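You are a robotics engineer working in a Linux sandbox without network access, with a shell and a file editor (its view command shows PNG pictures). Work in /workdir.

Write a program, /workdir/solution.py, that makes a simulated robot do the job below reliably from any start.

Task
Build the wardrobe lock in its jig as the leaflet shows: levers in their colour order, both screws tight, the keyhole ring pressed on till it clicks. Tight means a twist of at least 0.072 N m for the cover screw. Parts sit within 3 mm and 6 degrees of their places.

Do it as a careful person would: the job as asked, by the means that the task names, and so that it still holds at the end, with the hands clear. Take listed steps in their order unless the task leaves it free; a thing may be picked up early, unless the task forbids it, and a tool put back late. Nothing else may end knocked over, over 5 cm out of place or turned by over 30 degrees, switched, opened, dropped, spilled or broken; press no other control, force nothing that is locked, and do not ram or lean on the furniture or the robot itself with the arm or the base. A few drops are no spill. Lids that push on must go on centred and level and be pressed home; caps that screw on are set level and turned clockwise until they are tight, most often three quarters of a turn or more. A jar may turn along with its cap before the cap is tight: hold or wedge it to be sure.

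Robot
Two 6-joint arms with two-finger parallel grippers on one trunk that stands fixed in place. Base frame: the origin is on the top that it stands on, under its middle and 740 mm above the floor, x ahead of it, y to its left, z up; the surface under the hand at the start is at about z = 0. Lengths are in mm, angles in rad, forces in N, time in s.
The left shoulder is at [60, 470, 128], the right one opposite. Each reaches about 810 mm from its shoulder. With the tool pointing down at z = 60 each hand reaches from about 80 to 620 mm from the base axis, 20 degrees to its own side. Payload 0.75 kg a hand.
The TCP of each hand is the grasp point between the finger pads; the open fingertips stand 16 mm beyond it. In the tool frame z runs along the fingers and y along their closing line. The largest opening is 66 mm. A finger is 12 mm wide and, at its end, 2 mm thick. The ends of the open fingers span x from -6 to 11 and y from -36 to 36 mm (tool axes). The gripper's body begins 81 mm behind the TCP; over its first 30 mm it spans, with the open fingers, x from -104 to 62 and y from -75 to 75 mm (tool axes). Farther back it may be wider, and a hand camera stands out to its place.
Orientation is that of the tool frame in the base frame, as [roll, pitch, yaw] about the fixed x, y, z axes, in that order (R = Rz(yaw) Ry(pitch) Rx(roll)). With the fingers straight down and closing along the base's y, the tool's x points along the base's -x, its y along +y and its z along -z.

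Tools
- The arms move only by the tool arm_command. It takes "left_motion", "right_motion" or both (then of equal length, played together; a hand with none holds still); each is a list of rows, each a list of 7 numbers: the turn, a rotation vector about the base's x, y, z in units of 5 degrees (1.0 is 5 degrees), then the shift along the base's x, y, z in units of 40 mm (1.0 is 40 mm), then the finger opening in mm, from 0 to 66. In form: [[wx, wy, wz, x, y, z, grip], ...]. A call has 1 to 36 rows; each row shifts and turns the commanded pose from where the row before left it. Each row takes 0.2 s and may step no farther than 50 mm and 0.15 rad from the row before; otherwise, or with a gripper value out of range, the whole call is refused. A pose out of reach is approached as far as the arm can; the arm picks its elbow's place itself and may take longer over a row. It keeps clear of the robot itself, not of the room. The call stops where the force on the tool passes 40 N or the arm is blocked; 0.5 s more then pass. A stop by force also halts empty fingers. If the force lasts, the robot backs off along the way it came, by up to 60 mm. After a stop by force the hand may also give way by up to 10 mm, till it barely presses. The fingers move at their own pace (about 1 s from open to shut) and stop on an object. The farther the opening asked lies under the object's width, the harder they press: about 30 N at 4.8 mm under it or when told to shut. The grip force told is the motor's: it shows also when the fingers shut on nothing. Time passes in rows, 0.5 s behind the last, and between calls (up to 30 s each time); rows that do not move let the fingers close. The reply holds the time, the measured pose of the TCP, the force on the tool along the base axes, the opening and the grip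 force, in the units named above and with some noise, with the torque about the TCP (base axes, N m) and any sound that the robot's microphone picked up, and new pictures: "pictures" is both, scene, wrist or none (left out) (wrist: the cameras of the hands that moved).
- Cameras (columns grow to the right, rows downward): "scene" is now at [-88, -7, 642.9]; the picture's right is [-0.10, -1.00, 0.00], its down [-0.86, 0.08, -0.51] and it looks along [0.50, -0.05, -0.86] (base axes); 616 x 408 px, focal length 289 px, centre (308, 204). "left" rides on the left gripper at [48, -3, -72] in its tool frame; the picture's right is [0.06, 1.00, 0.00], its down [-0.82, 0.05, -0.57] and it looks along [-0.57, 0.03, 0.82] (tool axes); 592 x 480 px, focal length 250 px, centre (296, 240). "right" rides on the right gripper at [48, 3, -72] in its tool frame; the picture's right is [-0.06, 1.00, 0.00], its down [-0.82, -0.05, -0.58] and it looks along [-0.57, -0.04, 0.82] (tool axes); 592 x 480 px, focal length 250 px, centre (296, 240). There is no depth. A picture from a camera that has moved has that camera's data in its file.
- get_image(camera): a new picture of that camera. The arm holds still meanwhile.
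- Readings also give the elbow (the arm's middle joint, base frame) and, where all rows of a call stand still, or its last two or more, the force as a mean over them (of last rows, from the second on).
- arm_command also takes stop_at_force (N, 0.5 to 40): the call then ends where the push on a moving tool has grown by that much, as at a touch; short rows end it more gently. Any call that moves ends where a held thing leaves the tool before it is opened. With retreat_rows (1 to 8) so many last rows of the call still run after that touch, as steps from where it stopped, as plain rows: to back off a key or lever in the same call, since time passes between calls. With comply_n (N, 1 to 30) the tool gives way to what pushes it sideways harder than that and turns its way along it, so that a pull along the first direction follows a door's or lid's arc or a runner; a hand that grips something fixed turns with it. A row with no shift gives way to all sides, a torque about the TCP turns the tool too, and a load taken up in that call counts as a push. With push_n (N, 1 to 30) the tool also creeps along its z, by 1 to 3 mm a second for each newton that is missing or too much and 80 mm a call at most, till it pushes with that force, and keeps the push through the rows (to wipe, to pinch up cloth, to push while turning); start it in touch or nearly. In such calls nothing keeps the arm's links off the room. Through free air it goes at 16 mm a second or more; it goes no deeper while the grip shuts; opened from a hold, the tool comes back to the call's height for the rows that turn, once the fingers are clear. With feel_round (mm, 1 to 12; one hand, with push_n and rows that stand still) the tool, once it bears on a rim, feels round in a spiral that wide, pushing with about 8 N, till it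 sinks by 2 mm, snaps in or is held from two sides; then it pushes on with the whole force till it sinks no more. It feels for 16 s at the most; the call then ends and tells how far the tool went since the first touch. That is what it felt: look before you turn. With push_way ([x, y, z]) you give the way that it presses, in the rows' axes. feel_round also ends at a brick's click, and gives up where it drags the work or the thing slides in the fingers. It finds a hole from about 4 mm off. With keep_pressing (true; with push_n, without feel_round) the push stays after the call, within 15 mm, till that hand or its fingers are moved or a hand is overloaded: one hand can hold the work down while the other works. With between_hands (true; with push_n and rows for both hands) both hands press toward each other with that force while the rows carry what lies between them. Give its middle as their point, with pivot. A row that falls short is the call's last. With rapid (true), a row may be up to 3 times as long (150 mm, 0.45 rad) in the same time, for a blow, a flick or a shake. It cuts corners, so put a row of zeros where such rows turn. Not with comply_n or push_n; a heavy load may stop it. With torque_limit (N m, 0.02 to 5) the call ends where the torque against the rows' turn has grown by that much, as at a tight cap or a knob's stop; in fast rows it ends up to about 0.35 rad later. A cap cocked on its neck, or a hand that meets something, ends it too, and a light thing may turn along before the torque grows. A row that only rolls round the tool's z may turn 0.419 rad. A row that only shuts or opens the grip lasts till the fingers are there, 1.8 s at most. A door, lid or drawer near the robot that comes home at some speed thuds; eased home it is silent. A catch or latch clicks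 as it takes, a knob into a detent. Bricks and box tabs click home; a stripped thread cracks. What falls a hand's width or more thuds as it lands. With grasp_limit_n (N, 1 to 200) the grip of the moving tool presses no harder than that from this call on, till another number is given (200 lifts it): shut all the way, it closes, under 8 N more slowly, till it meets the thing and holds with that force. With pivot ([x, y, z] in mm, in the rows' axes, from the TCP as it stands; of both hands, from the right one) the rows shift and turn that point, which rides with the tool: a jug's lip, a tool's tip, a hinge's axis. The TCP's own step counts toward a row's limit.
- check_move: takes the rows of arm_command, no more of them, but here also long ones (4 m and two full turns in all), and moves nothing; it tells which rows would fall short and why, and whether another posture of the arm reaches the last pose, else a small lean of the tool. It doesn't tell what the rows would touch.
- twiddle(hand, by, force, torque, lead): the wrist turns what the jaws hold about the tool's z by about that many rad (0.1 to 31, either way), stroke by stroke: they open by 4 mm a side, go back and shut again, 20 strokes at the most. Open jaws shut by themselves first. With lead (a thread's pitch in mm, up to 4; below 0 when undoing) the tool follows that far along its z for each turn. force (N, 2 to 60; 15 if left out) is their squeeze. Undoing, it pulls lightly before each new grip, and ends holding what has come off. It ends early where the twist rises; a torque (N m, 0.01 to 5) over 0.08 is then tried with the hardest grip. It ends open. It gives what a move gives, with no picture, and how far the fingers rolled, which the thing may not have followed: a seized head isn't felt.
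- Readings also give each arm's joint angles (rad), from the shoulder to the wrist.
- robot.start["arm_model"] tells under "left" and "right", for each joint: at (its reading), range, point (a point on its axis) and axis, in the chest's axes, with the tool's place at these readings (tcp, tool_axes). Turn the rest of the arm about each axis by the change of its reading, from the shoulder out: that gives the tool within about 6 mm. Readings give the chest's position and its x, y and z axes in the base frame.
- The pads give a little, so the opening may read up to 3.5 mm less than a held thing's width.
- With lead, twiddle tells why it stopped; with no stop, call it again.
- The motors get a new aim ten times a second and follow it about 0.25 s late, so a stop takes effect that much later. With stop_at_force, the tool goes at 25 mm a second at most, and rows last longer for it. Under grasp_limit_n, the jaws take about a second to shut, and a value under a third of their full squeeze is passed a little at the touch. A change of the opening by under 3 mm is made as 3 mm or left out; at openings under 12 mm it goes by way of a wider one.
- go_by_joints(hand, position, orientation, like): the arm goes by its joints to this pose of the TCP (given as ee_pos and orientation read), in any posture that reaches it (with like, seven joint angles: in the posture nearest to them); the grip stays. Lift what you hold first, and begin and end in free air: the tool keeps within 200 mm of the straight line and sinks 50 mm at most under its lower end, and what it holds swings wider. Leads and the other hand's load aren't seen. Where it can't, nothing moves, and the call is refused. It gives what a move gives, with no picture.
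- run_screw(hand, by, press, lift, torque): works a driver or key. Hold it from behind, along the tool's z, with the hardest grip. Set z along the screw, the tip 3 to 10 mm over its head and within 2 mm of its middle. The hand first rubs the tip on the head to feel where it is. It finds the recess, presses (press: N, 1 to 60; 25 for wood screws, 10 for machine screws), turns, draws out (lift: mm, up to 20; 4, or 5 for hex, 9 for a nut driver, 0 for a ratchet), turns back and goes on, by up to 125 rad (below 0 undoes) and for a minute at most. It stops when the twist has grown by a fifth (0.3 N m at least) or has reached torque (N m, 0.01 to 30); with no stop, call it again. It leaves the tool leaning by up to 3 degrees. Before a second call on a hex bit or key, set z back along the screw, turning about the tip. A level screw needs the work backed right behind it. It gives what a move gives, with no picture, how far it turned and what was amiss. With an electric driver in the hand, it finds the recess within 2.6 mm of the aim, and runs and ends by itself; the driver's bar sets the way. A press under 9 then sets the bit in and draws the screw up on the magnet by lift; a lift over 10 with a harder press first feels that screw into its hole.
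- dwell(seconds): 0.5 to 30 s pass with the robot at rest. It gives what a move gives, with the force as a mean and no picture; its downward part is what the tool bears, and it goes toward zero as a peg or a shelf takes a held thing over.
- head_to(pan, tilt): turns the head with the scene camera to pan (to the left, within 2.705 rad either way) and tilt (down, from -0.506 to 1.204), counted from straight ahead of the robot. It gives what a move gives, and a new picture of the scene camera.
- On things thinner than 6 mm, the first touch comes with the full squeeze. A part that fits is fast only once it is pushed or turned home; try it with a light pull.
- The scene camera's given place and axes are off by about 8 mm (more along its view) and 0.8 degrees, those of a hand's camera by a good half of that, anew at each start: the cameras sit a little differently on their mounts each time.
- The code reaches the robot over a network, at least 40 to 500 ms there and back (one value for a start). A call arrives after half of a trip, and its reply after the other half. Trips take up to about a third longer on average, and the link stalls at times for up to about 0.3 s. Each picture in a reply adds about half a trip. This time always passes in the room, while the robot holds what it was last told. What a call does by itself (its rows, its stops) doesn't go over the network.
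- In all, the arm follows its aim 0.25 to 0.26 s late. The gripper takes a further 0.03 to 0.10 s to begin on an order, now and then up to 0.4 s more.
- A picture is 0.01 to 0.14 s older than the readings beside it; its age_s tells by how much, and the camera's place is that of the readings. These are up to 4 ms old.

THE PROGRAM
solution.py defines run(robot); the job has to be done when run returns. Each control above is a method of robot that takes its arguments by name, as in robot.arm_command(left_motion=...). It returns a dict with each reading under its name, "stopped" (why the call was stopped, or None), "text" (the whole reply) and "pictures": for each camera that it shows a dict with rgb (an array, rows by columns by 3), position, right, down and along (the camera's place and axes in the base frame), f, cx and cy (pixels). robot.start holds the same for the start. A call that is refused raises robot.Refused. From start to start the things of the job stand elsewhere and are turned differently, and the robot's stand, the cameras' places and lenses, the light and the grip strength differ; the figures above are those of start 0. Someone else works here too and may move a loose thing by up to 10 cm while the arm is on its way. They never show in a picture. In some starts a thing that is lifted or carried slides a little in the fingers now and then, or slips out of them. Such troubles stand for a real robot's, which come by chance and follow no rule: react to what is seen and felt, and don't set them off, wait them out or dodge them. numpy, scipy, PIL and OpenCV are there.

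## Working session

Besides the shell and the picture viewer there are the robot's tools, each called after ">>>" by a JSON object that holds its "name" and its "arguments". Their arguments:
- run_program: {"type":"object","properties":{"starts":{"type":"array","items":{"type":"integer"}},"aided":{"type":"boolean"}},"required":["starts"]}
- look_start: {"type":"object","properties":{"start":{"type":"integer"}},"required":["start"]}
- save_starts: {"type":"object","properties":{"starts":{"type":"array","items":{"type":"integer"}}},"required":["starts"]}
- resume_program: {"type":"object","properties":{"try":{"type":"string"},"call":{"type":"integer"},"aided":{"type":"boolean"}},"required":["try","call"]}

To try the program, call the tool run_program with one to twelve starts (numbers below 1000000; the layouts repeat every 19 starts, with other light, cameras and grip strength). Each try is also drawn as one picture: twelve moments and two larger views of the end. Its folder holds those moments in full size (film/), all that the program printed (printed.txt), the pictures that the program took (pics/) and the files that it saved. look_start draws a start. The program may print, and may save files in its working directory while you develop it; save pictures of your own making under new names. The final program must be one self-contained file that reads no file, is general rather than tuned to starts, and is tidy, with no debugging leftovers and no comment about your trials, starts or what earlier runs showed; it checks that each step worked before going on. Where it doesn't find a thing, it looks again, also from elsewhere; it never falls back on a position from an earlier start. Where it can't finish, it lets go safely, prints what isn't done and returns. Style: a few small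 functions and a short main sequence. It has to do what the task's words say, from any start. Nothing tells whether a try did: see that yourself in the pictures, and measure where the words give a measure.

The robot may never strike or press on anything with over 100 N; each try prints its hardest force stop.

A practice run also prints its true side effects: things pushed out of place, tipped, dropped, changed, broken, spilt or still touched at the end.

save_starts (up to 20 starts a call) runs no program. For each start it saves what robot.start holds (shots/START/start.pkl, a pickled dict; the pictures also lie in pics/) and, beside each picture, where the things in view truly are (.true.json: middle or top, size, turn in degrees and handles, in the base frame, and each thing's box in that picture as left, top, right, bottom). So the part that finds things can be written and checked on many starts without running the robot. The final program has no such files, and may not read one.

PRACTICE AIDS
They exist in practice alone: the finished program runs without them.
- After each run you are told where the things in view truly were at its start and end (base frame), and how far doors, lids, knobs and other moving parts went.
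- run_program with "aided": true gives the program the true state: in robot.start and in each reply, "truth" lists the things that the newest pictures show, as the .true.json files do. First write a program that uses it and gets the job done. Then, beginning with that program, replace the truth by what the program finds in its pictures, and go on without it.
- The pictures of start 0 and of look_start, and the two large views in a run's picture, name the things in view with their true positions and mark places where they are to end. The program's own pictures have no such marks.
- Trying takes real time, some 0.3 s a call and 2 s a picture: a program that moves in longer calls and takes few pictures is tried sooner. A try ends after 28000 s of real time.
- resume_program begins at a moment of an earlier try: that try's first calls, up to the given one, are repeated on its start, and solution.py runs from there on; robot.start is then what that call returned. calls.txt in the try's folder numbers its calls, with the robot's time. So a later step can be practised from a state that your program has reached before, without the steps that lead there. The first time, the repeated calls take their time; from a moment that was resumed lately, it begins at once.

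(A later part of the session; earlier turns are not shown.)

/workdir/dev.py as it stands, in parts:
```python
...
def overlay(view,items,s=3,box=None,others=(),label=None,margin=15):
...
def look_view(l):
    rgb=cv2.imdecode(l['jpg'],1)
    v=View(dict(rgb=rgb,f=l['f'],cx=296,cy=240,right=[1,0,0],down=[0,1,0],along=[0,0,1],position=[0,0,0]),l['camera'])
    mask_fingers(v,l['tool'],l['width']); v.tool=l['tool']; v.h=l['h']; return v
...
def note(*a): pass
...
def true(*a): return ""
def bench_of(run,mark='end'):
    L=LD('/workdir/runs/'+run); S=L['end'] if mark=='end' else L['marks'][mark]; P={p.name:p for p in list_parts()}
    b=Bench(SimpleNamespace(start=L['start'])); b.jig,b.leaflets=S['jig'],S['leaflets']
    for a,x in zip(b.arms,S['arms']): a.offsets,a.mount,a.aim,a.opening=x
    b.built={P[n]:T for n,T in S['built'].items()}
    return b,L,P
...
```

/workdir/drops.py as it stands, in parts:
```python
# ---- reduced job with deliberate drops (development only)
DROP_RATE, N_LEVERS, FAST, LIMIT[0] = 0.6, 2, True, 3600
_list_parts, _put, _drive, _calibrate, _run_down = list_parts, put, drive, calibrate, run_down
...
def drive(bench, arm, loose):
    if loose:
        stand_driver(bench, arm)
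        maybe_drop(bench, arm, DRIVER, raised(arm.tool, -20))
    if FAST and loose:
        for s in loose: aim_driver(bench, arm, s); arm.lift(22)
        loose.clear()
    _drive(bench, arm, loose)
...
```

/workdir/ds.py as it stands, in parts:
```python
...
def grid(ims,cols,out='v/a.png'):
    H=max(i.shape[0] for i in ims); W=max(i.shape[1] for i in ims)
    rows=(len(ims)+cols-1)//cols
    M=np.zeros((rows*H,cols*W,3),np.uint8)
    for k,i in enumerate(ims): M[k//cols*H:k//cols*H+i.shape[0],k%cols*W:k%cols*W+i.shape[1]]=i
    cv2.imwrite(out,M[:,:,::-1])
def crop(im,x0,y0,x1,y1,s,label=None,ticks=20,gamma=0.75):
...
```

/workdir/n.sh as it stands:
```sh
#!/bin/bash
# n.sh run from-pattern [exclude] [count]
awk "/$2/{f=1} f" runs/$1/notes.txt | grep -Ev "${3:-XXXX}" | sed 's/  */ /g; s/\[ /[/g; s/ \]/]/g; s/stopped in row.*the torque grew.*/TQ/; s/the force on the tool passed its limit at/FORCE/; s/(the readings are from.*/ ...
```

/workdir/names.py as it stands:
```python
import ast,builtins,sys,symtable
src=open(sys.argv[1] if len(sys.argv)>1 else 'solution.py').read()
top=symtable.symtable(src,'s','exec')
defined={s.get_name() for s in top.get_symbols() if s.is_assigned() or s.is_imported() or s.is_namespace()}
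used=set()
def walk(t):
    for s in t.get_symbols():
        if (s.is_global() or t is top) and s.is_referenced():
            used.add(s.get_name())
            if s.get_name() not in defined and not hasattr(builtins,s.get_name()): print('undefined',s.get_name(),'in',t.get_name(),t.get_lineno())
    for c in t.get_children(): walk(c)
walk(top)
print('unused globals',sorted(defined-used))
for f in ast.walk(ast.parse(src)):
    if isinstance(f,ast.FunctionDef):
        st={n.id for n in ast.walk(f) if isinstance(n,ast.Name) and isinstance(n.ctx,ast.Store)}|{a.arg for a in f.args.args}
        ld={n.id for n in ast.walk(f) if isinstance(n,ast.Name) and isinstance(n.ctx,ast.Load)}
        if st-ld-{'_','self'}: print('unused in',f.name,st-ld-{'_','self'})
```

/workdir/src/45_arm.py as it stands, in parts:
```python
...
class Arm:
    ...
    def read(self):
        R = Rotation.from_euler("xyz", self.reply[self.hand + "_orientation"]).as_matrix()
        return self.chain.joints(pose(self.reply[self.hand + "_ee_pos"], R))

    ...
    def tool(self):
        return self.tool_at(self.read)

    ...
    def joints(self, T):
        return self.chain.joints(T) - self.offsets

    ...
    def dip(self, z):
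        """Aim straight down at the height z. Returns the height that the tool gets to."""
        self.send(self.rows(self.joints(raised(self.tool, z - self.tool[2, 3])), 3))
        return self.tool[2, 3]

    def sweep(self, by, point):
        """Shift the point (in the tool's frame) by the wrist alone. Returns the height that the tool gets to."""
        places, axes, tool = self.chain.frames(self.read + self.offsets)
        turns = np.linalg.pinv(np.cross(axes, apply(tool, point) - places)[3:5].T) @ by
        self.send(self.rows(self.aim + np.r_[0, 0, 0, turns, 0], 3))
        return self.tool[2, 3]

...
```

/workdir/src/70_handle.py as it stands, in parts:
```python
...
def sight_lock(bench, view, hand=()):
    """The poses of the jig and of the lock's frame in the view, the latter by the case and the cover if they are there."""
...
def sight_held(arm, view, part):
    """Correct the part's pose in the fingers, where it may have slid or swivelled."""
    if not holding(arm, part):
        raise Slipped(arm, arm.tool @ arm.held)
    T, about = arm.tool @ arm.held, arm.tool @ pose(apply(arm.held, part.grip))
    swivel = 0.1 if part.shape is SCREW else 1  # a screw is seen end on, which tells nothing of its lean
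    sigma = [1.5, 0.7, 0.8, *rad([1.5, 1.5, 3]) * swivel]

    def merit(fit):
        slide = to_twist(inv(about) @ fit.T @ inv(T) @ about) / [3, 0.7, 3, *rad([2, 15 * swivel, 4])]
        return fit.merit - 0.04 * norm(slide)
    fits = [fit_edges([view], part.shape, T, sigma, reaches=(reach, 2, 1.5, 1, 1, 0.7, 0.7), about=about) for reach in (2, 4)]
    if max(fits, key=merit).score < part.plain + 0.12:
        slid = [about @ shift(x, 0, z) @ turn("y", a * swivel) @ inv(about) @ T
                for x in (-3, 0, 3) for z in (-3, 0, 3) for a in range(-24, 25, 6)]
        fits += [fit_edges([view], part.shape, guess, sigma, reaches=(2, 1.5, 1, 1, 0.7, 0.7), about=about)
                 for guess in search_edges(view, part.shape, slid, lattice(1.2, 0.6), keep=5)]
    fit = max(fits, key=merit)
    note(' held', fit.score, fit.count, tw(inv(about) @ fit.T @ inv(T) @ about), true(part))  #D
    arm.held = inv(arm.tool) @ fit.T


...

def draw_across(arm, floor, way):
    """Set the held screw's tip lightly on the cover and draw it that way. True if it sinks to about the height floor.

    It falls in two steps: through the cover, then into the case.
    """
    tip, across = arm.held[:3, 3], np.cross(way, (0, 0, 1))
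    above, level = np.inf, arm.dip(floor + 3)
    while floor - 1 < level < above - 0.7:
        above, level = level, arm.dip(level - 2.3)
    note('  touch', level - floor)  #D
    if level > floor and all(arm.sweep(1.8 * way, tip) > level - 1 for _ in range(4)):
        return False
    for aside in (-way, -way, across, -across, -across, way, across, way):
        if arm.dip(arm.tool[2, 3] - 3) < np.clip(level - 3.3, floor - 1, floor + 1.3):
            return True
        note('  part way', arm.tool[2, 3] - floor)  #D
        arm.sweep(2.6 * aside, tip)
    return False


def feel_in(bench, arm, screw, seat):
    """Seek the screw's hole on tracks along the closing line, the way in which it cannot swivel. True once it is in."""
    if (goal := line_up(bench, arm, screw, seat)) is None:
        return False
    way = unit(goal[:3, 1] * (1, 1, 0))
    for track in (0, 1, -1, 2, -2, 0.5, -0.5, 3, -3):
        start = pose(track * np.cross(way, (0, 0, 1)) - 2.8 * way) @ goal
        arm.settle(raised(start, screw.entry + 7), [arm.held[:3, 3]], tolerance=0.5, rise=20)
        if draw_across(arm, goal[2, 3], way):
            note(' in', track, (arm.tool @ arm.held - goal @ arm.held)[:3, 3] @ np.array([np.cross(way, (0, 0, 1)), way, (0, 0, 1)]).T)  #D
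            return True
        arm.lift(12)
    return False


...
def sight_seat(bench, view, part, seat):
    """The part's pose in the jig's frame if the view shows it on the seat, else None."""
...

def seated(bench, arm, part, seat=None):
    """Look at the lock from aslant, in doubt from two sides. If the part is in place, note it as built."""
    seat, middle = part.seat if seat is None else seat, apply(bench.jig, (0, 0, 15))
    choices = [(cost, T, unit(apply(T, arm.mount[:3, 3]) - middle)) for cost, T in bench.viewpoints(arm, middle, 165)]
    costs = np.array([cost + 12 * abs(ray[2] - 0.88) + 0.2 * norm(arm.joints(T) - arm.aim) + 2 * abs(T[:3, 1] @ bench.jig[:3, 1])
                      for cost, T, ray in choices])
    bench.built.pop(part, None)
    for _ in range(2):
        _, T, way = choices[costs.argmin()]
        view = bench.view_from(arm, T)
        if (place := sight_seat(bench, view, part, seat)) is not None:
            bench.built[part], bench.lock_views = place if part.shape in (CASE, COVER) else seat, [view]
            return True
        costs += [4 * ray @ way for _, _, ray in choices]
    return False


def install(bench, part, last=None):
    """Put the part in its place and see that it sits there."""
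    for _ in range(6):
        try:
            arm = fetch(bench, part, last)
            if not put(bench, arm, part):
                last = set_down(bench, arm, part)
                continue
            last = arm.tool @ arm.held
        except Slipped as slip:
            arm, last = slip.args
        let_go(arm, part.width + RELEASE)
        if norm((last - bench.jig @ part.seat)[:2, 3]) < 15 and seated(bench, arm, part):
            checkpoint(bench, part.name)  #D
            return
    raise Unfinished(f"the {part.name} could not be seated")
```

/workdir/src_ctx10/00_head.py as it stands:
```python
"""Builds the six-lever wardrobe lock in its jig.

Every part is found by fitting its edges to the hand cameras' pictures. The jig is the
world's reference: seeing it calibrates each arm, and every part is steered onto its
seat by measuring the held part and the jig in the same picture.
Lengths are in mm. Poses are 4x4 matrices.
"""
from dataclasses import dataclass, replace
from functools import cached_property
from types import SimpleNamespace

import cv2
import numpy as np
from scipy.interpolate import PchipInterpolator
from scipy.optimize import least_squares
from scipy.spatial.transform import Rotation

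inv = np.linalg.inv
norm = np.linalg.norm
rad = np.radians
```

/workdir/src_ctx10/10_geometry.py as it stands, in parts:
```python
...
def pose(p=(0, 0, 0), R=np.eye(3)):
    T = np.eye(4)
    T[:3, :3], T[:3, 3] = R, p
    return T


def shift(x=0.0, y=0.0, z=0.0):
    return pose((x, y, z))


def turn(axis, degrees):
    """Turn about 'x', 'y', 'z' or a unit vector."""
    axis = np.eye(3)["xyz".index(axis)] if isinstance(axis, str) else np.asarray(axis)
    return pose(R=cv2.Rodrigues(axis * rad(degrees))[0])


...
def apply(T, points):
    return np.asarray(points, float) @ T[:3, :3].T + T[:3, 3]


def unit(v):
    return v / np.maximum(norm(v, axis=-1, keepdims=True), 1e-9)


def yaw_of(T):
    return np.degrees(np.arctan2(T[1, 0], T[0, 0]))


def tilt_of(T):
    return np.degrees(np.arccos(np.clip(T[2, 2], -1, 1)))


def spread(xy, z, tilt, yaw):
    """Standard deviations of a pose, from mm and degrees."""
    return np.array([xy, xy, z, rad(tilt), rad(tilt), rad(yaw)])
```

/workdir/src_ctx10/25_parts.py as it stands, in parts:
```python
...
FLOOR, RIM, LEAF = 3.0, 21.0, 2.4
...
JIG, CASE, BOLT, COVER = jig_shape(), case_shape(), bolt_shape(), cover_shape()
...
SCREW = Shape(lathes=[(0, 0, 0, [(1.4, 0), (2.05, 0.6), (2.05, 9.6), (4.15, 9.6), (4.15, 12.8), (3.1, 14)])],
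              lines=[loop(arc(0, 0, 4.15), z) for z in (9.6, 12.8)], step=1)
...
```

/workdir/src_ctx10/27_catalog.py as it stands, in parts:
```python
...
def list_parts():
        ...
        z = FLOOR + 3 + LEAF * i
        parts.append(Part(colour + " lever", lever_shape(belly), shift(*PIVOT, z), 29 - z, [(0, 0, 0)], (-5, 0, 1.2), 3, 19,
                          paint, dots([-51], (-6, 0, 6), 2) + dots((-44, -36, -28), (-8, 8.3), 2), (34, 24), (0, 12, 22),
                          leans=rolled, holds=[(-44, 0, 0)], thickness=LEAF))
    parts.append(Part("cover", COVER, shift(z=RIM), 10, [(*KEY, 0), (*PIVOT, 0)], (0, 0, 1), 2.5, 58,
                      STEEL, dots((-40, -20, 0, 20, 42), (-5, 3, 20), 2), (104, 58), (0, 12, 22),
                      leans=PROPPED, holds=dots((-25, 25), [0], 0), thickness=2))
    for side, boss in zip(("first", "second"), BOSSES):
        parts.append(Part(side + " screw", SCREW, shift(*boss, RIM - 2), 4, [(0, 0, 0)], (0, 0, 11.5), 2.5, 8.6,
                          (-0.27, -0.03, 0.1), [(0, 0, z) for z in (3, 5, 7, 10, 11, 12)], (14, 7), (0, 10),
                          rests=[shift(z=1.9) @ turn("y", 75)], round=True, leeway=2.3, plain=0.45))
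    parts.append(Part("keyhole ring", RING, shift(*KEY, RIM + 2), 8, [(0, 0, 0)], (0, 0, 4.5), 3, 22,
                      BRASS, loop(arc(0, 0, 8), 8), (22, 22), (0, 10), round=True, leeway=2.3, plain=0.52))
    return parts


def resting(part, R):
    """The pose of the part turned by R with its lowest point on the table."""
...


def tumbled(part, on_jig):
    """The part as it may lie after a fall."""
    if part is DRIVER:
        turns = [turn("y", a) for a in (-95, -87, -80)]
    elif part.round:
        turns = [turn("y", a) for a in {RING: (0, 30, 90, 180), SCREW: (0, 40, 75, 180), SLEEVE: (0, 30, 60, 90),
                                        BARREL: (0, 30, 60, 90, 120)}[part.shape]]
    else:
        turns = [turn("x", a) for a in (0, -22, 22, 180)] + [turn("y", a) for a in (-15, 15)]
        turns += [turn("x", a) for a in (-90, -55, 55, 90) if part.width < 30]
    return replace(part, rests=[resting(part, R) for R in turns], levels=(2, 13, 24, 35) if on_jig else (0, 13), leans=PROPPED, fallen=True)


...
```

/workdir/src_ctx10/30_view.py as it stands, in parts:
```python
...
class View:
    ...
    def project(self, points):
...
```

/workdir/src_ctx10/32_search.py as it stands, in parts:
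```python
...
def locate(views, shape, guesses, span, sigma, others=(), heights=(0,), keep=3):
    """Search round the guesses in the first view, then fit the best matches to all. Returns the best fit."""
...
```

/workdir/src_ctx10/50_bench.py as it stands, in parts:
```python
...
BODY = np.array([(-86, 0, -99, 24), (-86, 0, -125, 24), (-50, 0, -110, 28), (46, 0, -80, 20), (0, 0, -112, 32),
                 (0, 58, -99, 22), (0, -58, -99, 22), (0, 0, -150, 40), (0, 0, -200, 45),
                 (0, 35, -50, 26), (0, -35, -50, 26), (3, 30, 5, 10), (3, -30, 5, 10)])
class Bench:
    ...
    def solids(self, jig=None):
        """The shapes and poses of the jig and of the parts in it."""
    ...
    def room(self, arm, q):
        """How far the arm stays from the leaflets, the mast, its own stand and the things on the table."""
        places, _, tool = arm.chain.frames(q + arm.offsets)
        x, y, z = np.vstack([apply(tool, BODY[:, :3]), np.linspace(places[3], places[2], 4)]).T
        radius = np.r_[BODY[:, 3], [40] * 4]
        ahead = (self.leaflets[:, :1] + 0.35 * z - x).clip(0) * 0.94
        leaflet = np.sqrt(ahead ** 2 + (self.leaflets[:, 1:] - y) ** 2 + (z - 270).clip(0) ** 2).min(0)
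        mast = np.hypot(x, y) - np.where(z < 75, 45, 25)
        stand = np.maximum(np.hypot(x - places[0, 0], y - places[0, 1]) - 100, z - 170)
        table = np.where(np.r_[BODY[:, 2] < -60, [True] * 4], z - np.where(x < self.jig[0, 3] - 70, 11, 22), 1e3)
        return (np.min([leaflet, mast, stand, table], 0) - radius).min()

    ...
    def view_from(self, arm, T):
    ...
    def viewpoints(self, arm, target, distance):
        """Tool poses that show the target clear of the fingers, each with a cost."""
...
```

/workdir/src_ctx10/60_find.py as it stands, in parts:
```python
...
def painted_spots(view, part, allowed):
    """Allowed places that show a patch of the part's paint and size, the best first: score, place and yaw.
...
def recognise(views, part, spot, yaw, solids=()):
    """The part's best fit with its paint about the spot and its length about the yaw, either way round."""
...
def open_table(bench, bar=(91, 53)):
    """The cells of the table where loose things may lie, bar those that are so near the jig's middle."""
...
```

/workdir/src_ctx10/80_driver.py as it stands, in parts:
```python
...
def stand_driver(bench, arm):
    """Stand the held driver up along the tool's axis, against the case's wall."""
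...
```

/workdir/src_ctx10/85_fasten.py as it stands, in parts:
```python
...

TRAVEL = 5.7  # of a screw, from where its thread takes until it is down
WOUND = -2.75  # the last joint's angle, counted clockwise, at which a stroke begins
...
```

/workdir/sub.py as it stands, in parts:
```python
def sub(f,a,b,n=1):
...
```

View /workdir/v/a.png

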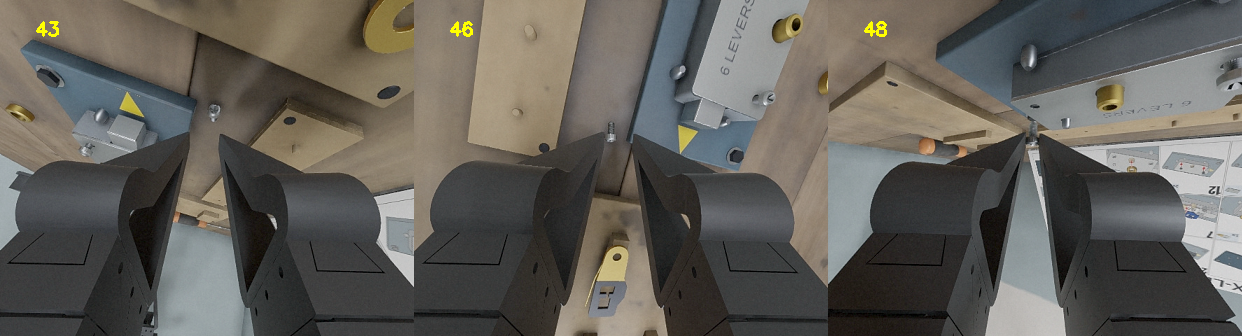

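```bash
cd /workdir && grep -E "seated|done" runs/047_start3/notes.txt | tail -12 | cut -c1-150; cat > tsc.py <<'E'
from dev import *
def one(a):
    run,idx,name,want=a
    b,L,P=bench_of(run); part=P[name]; b.built={p:T for p,T in b.built.items() if 'screw' not in p.name and 'ring' not in p.name}
    views=[look_view(L['looks'][i]) for i in idx]
    for v in views: v.camera=b.jig@inv(sight_lock(b,v)[1])@v.camera
    seat=b.jig@part.seat
    spot=apply(seat,(0,0,8)); out=[]; fits=[]; t0=time.time()
    f0=locate(views,SCREW,[seat],4,spread(1,2,2,3),b.solids(),np.arange(-7,5,1.5),keep=5); t1=time.time()
    for t in (40,64,77,180):
        R=resting(part,turn('y',t)); m=apply(R,part.middle)
        g=[b.jig@shift(*part.seat[:2,3],RIM+2-1.5*(t<70))@turn('z',a)@pose(-m*(1,1,0))@R for a in range(0,360,15 if t<180 else 360)]
        f=locate(views,SCREW,g,12,spread(2,1,5,8),b.solids()); fits.append(f)
        out.append('%d:%.2f'%(t,f.merit))
    f=max(fits+[f0],key=lambda f:f.merit)
    print(run[1:3],idx,want,'up %.2f/%.2f'%(f0.merit,f0.score),apply(inv(seat)@f0.T,part.grip).round(1)-part.grip,'%.0f'%tilt_of(f0.T),*out,'t %.1f'%(time.time()-t1))
    u,v=views[0].project(spot).astype(int); u1,v1=views[-1].project(spot).astype(int)
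    return [crop(views[0].rgb,u-24,v-24,u+24,v+24,3,None,0),overlay(views[0],[(SCREW,f.T)],3,(u-24,v-24,u+24,v+24)),crop(views[-1].rgb,u1-24,v1-24,u1+24,v1+24,3,None,0),overlay(views[-1],[(SCREW,f.T)],3,(u1-24,v1-24,u1+24,v1+24))]
from multiprocessing import Pool
F,S='first screw','second screw'
C=[('055_start10',[104,105],S,0),('055_start10',[122,123],F,0),('055_start10',[84,85],F,0),('055_start10',[120,121],S,0),('055_start13',[130,131],F,0),('055_start13',[133,134],F,0),('055_start13',[184,185],S,0),('055_start13',[182,183],F,0),
('057_start10',[30,31],F,0),('057_start10',[32,33],F,0),('057_start10',[41,42],S,1),('057_start10',[43,44],S,1),('058_start10',[35,36],F,1),('058_start10',[37,38],F,1),('058_start10',[35,36],S,0),('058_start10',[37,38],S,0)]
with Pool(2) as p: grid(sum(p.map(one,C,1),[]),8)
E
OMP_NUM_THREADS=1 OPENBLAS_NUM_THREADS=1 python tsc.py
```

```text
468/102 ==== done black lever
489/107 seated 0.40 0.40 [-0.1  1.1 -1.4] [-0.3  0.6  0.3] [([246, -28, 43], -88, 13)]
520/114 seated 0.86 0.86 [-0.2 -1.1 -0.6] [-0.2 -0.1 -0. ] [([252, -31, 34], -90, 0)]
520/114 ==== done cover
603/136 seated 0.65 0.65 [ 0.3 -1.2 -0.9] [-0.1  0.1  0. ] [([234, 11, 37], 151, 0)]
603/136 ==== done first screw
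674/158 seated 0.61 0.61 [ 0.7 -0.2 -0.4] [-0.1  0.1  0.1] [([235, -71, 37], -60, 0), ([234, 11, 37], 151, 0)]
674/158 ==== done second screw
848/174 ==== done run down
941/184 ==== done tight
972/190 seated 0.82 0.82 [ 0.2 -0.2  2.2] [ 0.9  0.4 -0.2] [([236, -31, 40], -100, 0)]
972/190 ==== done keyhole ring
55 [104, 105] 0 up 0.37/0.42 [-1.5 -1.  -8.2] 0 40:0.42 64:0.48 77:0.47 180:0.38 t 0.6
55 [120, 121] 0 up 0.55/0.59 [0.3 1.3 4. ] 0 40:0.42 64:0.43 77:0.40 180:0.45 t 0.6
55 [184, 185] 0 up 0.54/0.66 [-2.2 -0.7 -8.4] 0 40:0.52 64:0.61 77:0.57 180:0.56 t 0.6
57 [30, 31] 0 up 0.22/0.24 [ 1.2  1.6 -5.5] 0 40:0.25 64:0.21 77:0.20 180:0.22 t 0.6
57 [41, 42] 1 up 0.55/0.59 [ 0.6 -1.2 -0.4] 0 40:0.50 64:0.44 77:0.44 180:0.46 t 0.4
58 [35, 36] 1 up 0.53/0.57 [-0.3 -1.3 -1.5] 0 40:0.46 64:0.48 77:0.50 180:0.58 t 0.3
58 [35, 36] 0 up 0.38/0.48 [-1.7 -0.1 -8.9] 0 40:0.41 64:0.37 77:0.41 180:0.32 t 0.4
55 [122, 123] 0 up 0.43/0.46 [ 0.3  4.  -2.1] 0 40:0.34 64:0.40 77:0.37 180:0.47 t 0.4
55 [84, 85] 0 up 0.52/0.56 [-1.5 -4.   4.4] 0 40:0.52 64:0.43 77:0.40 180:0.45 t 0.3
55 [130, 131] 0 up 0.38/0.43 [-1.2  0.1 -6.9] 0 40:0.45 64:0.65 77:0.57 180:0.51 t 0.3
55 [133, 134] 0 up 0.46/0.52 [-0.1  0.4 -8.2] 0 40:0.37 64:0.63 77:0.50 180:0.51 t 0.5
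55 [182, 183] 0 up 0.41/0.45 [-2.   0.8 -5.9] 0 40:0.49 64:0.54 77:0.60 180:0.41 t 0.3
57 [32, 33] 0 up 0.24/0.26 [ 0.9 -0.9 -8.1] 0 40:0.27 64:0.28 77:0.29 180:0.31 t 0.3
57 [43, 44] 1 up 0.60/0.65 [-0.6 -1.  -1.5] 0 40:0.44 64:0.42 77:0.45 180:0.48 t 0.4
58 [37, 38] 1 up 0.54/0.58 [-0.5 -0.7 -1.9] 1 40:0.47 64:0.46 77:0.45 180:0.46 t 0.5
58 [37, 38] 0 up 0.25/0.31 [-0.1 -1.  -7.8] 0 40:0.27 64:0.26 77:0.26 180:0.24 t 0.3multiprocessing.pool.RemoteTraceback: 
"""
Traceback (most recent call last):
  File "/workdir/tsc.py", line 18, in one
    return [crop(views[0].rgb,u-24,v-24,u+24,v+24,3,None,0),overlay(views[0],[(SCREW,f.T)],3,(u-24,v-24,u+24,v+24)),crop(views[-1].rgb,u1-24,v1-24,u1+24,v1+24,3,None,0),overlay(views[-1],[(SCREW,f.T)],3,(u1-24,v1-24,u1+24,v1+24))]
            ~~~~^^^^^^^^^^^^^^^^^^^^^^^^^^^^^^^^^^^^^^^^^^^
  File "/workdir/ds.py", line 12, in crop
    c=cv2.resize(im[y0:y1,x0:x1],None,fx=s,fy=s,interpolation=cv2.INTER_CUBIC)
cv2.error: OpenCV(4.12.0) /io/opencv/modules/imgproc/src/resize.cpp:4208: error: (-215:Assertion failed) !ssize.empty() in function 'resize'

"""

The above exception was the direct cause of the following exception:

Traceback (most recent call last):
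  File "/workdir/tsc.py", line 23, in <module>
    with Pool(2) as p: grid(sum(p.map(one,C,1),[]),8)
                                ~~~~~^^^^^^^^^
cv2.error: OpenCV(4.12.0) /io/opencv/modules/imgproc/src/resize.cpp:4208: error: (-215:Assertion failed) !ssize.empty() in function 'resize'
```

View /workdir/v/a.png

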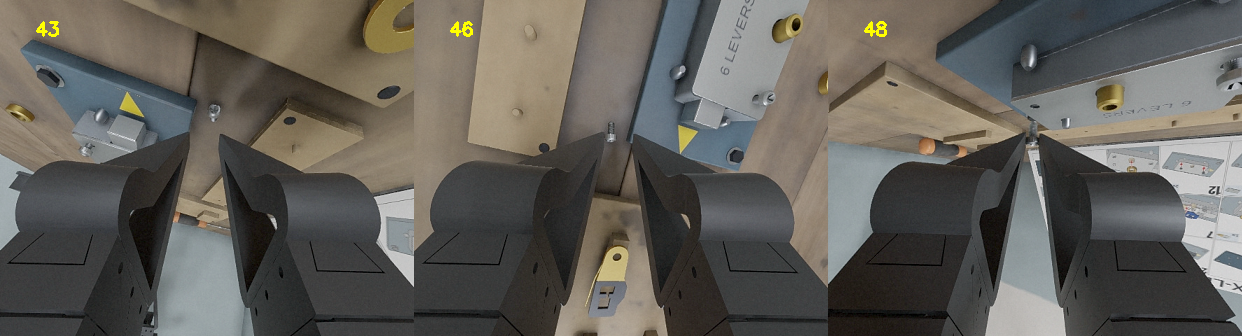

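```bash
cd /workdir && python - <<'E'
from sub import sub
s=open('src/70_handle.py').read()
a=s.index('def draw_across'); b=s.index('def feel_in(')
s=s[:a]+'''def draw_across(arm, floor, way):
    """Set the held screw's tip lightly on the cover and draw it that way. True if it sinks to about the height floor.

    It falls in two steps: through the cover, then into the case.
    """
    tip, across = arm.held[:3, 3], np.cross(way, (0, 0, 1))
    above, level = np.inf, arm.dip(floor + 3.5)
    while floor < level < above - 0.7:
        above, level = level, arm.dip(level - 2.3)
    note('  touch', level - floor)  #D
    if level > floor + 1.2 and all(arm.sweep(1.8 * way, tip) > level - 1 for _ in range(4)):
        return False
    for aside in (-way, -way, across, -across, -across, way, across, way):
        if arm.dip(arm.tool[2, 3] - 3) < level - 3.3:
            return True
        note('  part way', arm.tool[2, 3] - floor)  #D
        arm.sweep(2.6 * aside, tip)
    return arm.tool[2, 3] < floor + 1.2


'''+s[b:]
a=s.index('def seated('); b=s.index('def install(')
s=s[:a]+'''def sight_screw(bench, views, screw, seat):
    """The seat if two or more views together show the screw's head there, else None."""
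    views = [copy(view) for view in views]
    for view in views:
        view.camera = bench.jig @ inv(sight_lock(bench, view)[1]) @ view.camera
    fit = locate(views, SCREW, [bench.jig @ screw.seat], 4, spread(1, 2, 2, 3), bench.solids(), np.arange(-6, 6, 1.5), keep=5)
    off = apply(inv(bench.jig) @ fit.T - seat, screw.grip)
    note('seated', len(views), fit.score, off, true(screw))  #D
    return seat if len(views) > 1 and fit.score > 0.48 and norm(off) < screw.leeway else None


def seated(bench, arm, part, seat=None):
    """Look at the lock from aslant, in doubt from more sides. If the part is in place, note it as built."""
    seat, middle, views = part.seat if seat is None else seat, apply(bench.jig, (0, 0, 15)), []
    choices = [(cost, T, unit(apply(T, arm.mount[:3, 3]) - middle)) for cost, T in bench.viewpoints(arm, middle, 165)]
    costs = np.array([cost + 12 * abs(ray[2] - 0.88) + 0.2 * norm(arm.joints(T) - arm.aim) + 2 * abs(T[:3, 1] @ bench.jig[:3, 1])
                      for cost, T, ray in choices])
    bench.built.pop(part, None)
    for _ in range(2 + (part.shape is SCREW)):
        _, T, way = choices[costs.argmin()]
        views.insert(0, bench.view_from(arm, T))
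        place = sight_screw(bench, views, part, seat) if part.shape is SCREW else sight_seat(bench, views[0], part, seat)
        if place is not None:
            bench.built[part], bench.lock_views = place if part.shape in (CASE, COVER) else seat, views[:1]
            return True
        costs += [4 * ray @ way for _, _, ray in choices]
    return False


'''+s[b:]
open('src/70_handle.py','w').write(s)
sub('src/70_handle.py','for track in (0, 1, -1, 2, -2, 0.5, -0.5, 3, -3):','for track in (0, 1.3, -1.3, 2.6, -2.6, 0.6, -0.6, 3.8, -3.8):')
sub('src/70_handle.py','''    swivel = 0.1 if part.shape is SCREW else 1  # a screw is seen end on, which tells nothing of its lean''','''    swivel = 0.1 if part.shape is SCREW else 1  # a screw is seen end on, which tells nothing of its lean and depth''')
sub('src/70_handle.py','about @ shift(x, 0, z) @ turn("y", a * swivel)','about @ shift(x, 0, z * swivel) @ turn("y", a * swivel)')
sub('src/00_head.py','from dataclasses','from copy import copy\nfrom dataclasses')
sub('src/27_catalog.py','shift(*boss, RIM - 2), 4, [(0, 0, 0)]','shift(*boss, RIM - 2.7), 4.7, [(0, 0, 0)]')
sub('src/27_catalog.py','round=True, leeway=2.3, plain=0.45','round=True, leeway=2.6, plain=0.45')
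sub('src/27_catalog.py','SCREW: (0, 40, 75, 180)','SCREW: (0, 40, 64, 77, 180)')
sub('src/85_fasten.py','TRAVEL = 5.7','TRAVEL = 5.0')
sub('src/50_bench.py','''        x, y, z = np.vstack([apply(tool, BODY[:, :3]), np.linspace(places[3], places[2], 4)]).T
        radius = np.r_[BODY[:, 3], [40] * 4]''','''        balls = np.vstack([apply(tool, BODY[:, :3]), np.linspace(places[3], places[2], 4)])
        (x, y, z), radius = balls.T, np.r_[BODY[:, 3], [40] * 4]''')
sub('src/50_bench.py','''        table = np.where(np.r_[BODY[:, 2] < -60, [True] * 4], z - np.where(x < self.jig[0, 3] - 70, 11, 22), 1e3)
''','''        lock = norm((np.abs(balls - self.jig[:3, 3]) - (29, 60, 28)).clip(0), axis=1)
        table = np.where(np.r_[BODY[:, 2] < -60, [True] * 4], np.minimum(lock, z - np.where(x < self.jig[0, 3] - 70, 11, 22)), 1e3)
''')
E
cat > t.py <<'E'
from dev import *
import glob
for r in ('055_start10','055_start13','055_start17','050_start0','050_start1','050_start2'):
    b,L,P=bench_of(r); print(r,yaw_of(b.jig))
# rank of the true screws in the survey
for r,mark in (('055_start10','cover secured'),('055_start13','cover secured'),('058_start10','end')):
    b,L,P=bench_of(r,mark); S=L['end'] if mark=='end' else L['marks'][mark]; part=P['first screw']
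    views=[look_view(L['looks'][i]) for i in S['views']]
    tr=[t['centre'] for t in L['start']['truth'] if t['name']=='cover screw']
    spots=sorted(((*s,v) for v in views for s in painted_spots(v,part,open_table(b))),key=lambda s:-s[0])[:30]
    print(r,tr); out=[]
    for k,(sc,sp,yaw,v) in enumerate(spots):
        f=recognise([v],part,sp,yaw); d=min(norm((sp-t)[:2]) for t in tr); out.append((f.belief**3*sc,k,sc,f.belief,sp[:2],d,norm(v.eye-sp)))
    for o in sorted(out,key=lambda o:-o[0])[:8]: print('  %.3f #%d sc %.2f bel %.2f'%o[:4],o[4],'d %.0f dist %.0f'%o[5:])
E
python t.py
```

```text
055_start10 -90.42984701744818
055_start13 -89.73746106567206
055_start17 -89.64374115584812
050_start0 -89.95976580969094
050_start1 -90.67655302541421
050_start2 -89.29094865472152
055_start10 [[230.0, 237.0, 4.0], [368.0, 106.0, 4.0]]
  0.230 #0 sc 0.57 bel 0.74 [244. 124.] d 114 dist 293
  0.227 #1 sc 0.57 bel 0.74 [184.  58.] d 185 dist 307
  0.136 #6 sc 0.42 bel 0.69 [148.  86.] d 172 dist 301
  0.118 #4 sc 0.42 bel 0.66 [368. 104.] d 2 dist 296
  0.111 #9 sc 0.39 bel 0.66 [230. 238.] d 1 dist 355
  0.094 #3 sc 0.45 bel 0.59 [234. 124.] d 113 dist 351
  0.090 #5 sc 0.42 bel 0.60 [232. 236.] d 2 dist 294
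  0.087 #25 sc 0.33 bel 0.64 [234. 234.] d 5 dist 356
055_start13 [[267.0, 72.0, 4.0]]
  0.247 #0 sc 0.62 bel 0.74 [ 128. -216.] d 320 dist 305
  0.193 #1 sc 0.55 bel 0.70 [ 164. -150.] d 245 dist 353
  0.127 #13 sc 0.36 bel 0.71 [ 160. -180.] d 274 dist 303
  0.113 #2 sc 0.53 bel 0.60 [270.  76.] d 5 dist 306
  0.110 #7 sc 0.40 bel 0.65 [ 112. -208.] d 320 dist 411
  0.109 #3 sc 0.51 bel 0.60 [80.  2.] d 200 dist 312
  0.102 #6 sc 0.41 bel 0.63 [ 224. -158.] d 234 dist 304
  0.095 #22 sc 0.33 bel 0.66 [78.  4.] d 201 dist 353
058_start10 [[230.0, 237.0, 4.0], [368.0, 106.0, 4.0]]
  0.128 #2 sc 0.40 bel 0.68 [230. 238.] d 1 dist 357
  0.118 #3 sc 0.40 bel 0.66 [368. 106.] d 0 dist 295
  0.112 #1 sc 0.43 bel 0.64 [232. 240.] d 4 dist 301
  0.109 #0 sc 0.46 bel 0.62 [232. 236.] d 2 dist 292
  0.089 #7 sc 0.36 bel 0.63 [234. 234.] d 5 dist 357
  0.060 #10 sc 0.34 bel 0.56 [296. 218.] d 69 dist 305
  0.054 #19 sc 0.28 bel 0.58 [268. 212.] d 45 dist 334
  0.053 #5 sc 0.39 bel 0.52 [ 550. -342.] d 484 dist 296
```

```bash
cd /workdir && python - <<'E'
from sub import sub
sub('src/50_bench.py','np.abs(balls - self.jig[:3, 3]) - (29, 60, 28)','np.abs(apply(inv(self.jig), balls)) - (60, 29, 28)')
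sub('drops.py','0.6, 2, True, 3600','0, 0, False, 3300')
sub('drops.py','''    if loose:
        stand_driver(bench, arm)
''','''    if loose and DROP_RATE:
        stand_driver(bench, arm)
''')
E
./build.sh hooks.py drops.py; python names.py
```

```text
2032 solution.py
unused globals ['_calibrate', 'extra', 'os', 'restore']
unused in survey {'cost'}
unused in note {'s'}
```

>>> {"name": "run_program", "arguments": {"starts": [1,11,14], "aided": true}}

```text
start 1: the program ran to its end; ended at 1996 s after 1024 calls; force stops 0; side effects: none; picture: runs/059_start1/film.png
truly, at the start (base frame, mm): lock case middle [137.0, -235.0, 26.0], turned -4.0 degrees; lock bolt middle [263.0, -189.0, 31.0], turned -90.0 degrees; guide sleeve middle [116.0, 164.0, 9.0], turned 125.0 degrees; key barrel middle [327.0, -77.0, 23.0], turned -110.0 degrees; red lock lever middle [301.0, 308.0, 23.0], turned -90.0 degrees; white lock lever middle [182.0, 208.0, 23.0], turned -90.0 degrees; blue lock lever middle [244.0, 303.0, 23.0], turned -89.0 degrees; purple lock lever middle [302.0, 208.0, 23.0], turned -90.0 degrees; green lock lever middle [183.0, 303.0, 23.0], turned -88.0 degrees; black lock lever middle [241.0, 208.0, 23.0], turned -90.0 degrees; lock cover middle [339.0, -196.0, 23.0], turned -88.0 degrees; cover screw middle [166.0, -89.0, 4.0], turned -128.0 degrees; keyhole ring middle [93.0, 29.0, 4.0], turned 165.0 degrees; lock leaflet middle [512.0, 2.0, 133.0], turned -84.0 degrees; cross screwdriver middle [195.0, -336.0, 15.0], turned 6.0 degrees; new spring middle [193.0, 560.0, 20.0], turned -90.0 degrees
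truly, at the end (base frame, mm): lock case middle [203.0, 20.0, 27.0], turned -90.0 degrees; lock bolt middle [213.0, 30.0, 24.0], turned -90.0 degrees; key barrel middle [187.0, 20.0, 29.0], turned -148.0 degrees; red lock lever middle [301.0, 308.0, 23.0], turned -90.0 degrees; white lock lever middle [182.0, 208.0, 23.0], turned -90.0 degrees; blue lock lever middle [244.0, 303.0, 23.0], turned -89.0 degrees; purple lock lever middle [302.0, 208.0, 23.0], turned -90.0 degrees; green lock lever middle [183.0, 303.0, 23.0], turned -88.0 degrees; black lock lever middle [241.0, 208.0, 23.0], turned -90.0 degrees; lock cover middle [205.0, 20.0, 34.0], turned -93.0 degrees; cover screw middle [102.0, -116.0, 4.0], turned -177.0 degrees; keyhole ring middle [93.0, 29.0, 4.0], turned 165.0 degrees; cross screwdriver middle [195.0, -336.0, 15.0], turned 6.0 degrees; new spring middle [193.0, 560.0, 20.0], turned -90.0 degrees; handle leaflet middle [531.0, 740.0, 133.0], turned -90.0 degrees
Not done: the first screw could not be seated. Parts that are not in the lock: first screw, second screw, keyhole ring.
cpu 122 looks 113 calls 1024

start 11: the program ran to its end; ended at 845 s after 334 calls; force stops 0; side effects: none; picture: runs/059_start11/film.png
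truly, at the start (base frame, mm): lock case middle [268.0, -181.0, 27.0], turned -146.0 degrees; lock bolt middle [363.0, -189.0, 31.0], turned -90.0 degrees; guide sleeve middle [488.0, 88.0, 9.0], turned -96.0 degrees; key barrel middle [203.0, 160.0, 14.0], turned 97.0 degrees; red lock lever middle [406.0, 311.0, 23.0], turned -92.0 degrees; white lock lever middle [282.0, 208.0, 23.0], turned -90.0 degrees; blue lock lever middle [347.0, 309.0, 23.0], turned -84.0 degrees; purple lock lever middle [401.0, 203.0, 23.0], turned -91.0 degrees; green lock lever middle [280.0, 308.0, 23.0], turned -90.0 degrees; black lock lever middle [341.0, 208.0, 23.0], turned -90.0 degrees; lock cover middle [429.0, -193.0, 23.0], turned -91.0 degrees; cover screw middle [492.0, 256.0, 4.0], turned -82.0 degrees; keyhole ring middle [508.0, -236.0, 4.0], turned -108.0 degrees; lock leaflet middle [629.0, 31.0, 133.0], turned -90.0 degrees; cross screwdriver middle [251.0, -364.0, 15.0], turned 7.0 degrees; new spring middle [293.0, 560.0, 20.0], turned -90.0 degrees
truly, at the end (base frame, mm): lock case middle [303.0, 20.0, 27.0], turned -90.0 degrees; lock bolt middle [313.0, 32.0, 24.0], turned -91.0 degrees; guide sleeve middle [297.0, 51.0, 24.0], turned 67.0 degrees; key barrel middle [287.0, 20.0, 29.0], turned 172.0 degrees; red lock lever middle [406.0, 311.0, 23.0], turned -92.0 degrees; white lock lever middle [282.0, 208.0, 23.0], turned -90.0 degrees; blue lock lever middle [347.0, 309.0, 23.0], turned -84.0 degrees; purple lock lever middle [401.0, 203.0, 23.0], turned -91.0 degrees; green lock lever middle [280.0, 308.0, 23.0], turned -90.0 degrees; black lock lever middle [341.0, 208.0, 23.0], turned -90.0 degrees; lock cover middle [367.0, -58.0, 11.0], turned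 -92.0 degrees; cover screw middle [440.0, -294.0, 4.0], turned 4.0 degrees; keyhole ring middle [508.0, -236.0, 4.0], turned -108.0 degrees; new spring middle [293.0, 560.0, 20.0], turned -90.0 degrees; cross screwdriver middle [251.0, -364.0, 15.0], turned 7.0 degrees; bridge plate middle [333.0, 740.0, 92.0], turned -90.0 degrees
Not done: the cover could not be picked up. Parts that are not in the lock: cover, first screw, second screw, keyhole ring.
cpu 106 looks 77 calls 334

start 14: the program ran to its end; ended at 909 s after 369 calls; force stops 0; side effects: none; picture: runs/059_start14/film.png
truly, at the start (base frame, mm): lock case middle [173.0, -138.0, 27.0], turned 109.0 degrees; lock bolt middle [263.0, -189.0, 31.0], turned -90.0 degrees; guide sleeve middle [396.0, 240.0, 9.0], turned 67.0 degrees; key barrel middle [295.0, 143.0, 14.0], turned -6.0 degrees; red lock lever middle [301.0, 308.0, 23.0], turned -90.0 degrees; white lock lever middle [182.0, 208.0, 23.0], turned -90.0 degrees; blue lock lever middle [238.0, 302.0, 23.0], turned -91.0 degrees; purple lock lever middle [302.0, 226.0, 23.0], turned -94.0 degrees; green lock lever middle [182.0, 315.0, 23.0], turned -95.0 degrees; black lock lever middle [241.0, 208.0, 23.0], turned -90.0 degrees; lock cover middle [329.0, -195.0, 23.0], turned -95.0 degrees; cover screw middle [263.0, -32.0, 4.0], turned 69.0 degrees; keyhole ring middle [78.0, -15.0, 4.0], turned 39.0 degrees; lock leaflet middle [530.0, -16.0, 133.0], turned -88.0 degrees; cross screwdriver middle [157.0, -326.0, 15.0], turned -9.0 degrees; new spring middle [193.0, 560.0, 20.0], turned -90.0 degrees
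truly, at the end (base frame, mm): lock case middle [204.0, 20.0, 27.0], turned -90.0 degrees; lock bolt middle [214.0, 32.0, 24.0], turned -89.0 degrees; red lock lever middle [301.0, 308.0, 23.0], turned -90.0 degrees; white lock lever middle [182.0, 208.0, 23.0], turned -90.0 degrees; blue lock lever middle [238.0, 302.0, 23.0], turned -91.0 degrees; purple lock lever middle [302.0, 226.0, 23.0], turned -94.0 degrees; green lock lever middle [182.0, 315.0, 23.0], turned -95.0 degrees; black lock lever middle [241.0, 208.0, 23.0], turned -90.0 degrees; lock cover middle [204.0, 20.0, 34.0], turned -90.0 degrees; cover screw middle [263.0, -32.0, 4.0], turned 69.0 degrees; keyhole ring middle [78.0, -15.0, 4.0], turned 39.0 degrees; new spring middle [193.0, 560.0, 20.0], turned -90.0 degrees; cross screwdriver middle [157.0, -326.0, 15.0], turned -9.0 degrees; latch tongue middle [243.0, 740.0, 87.0], turned -90.0 degrees; bridge plate middle [233.0, 740.0, 92.0], turned -90.0 degrees; handle leaflet middle [531.0, 740.0, 133.0], turned -90.0 degrees
Not done: the first screw could not be picked up. Parts that are not in the lock: first screw, second screw, keyhole ring.
cpu 94 looks 96 calls 369
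```

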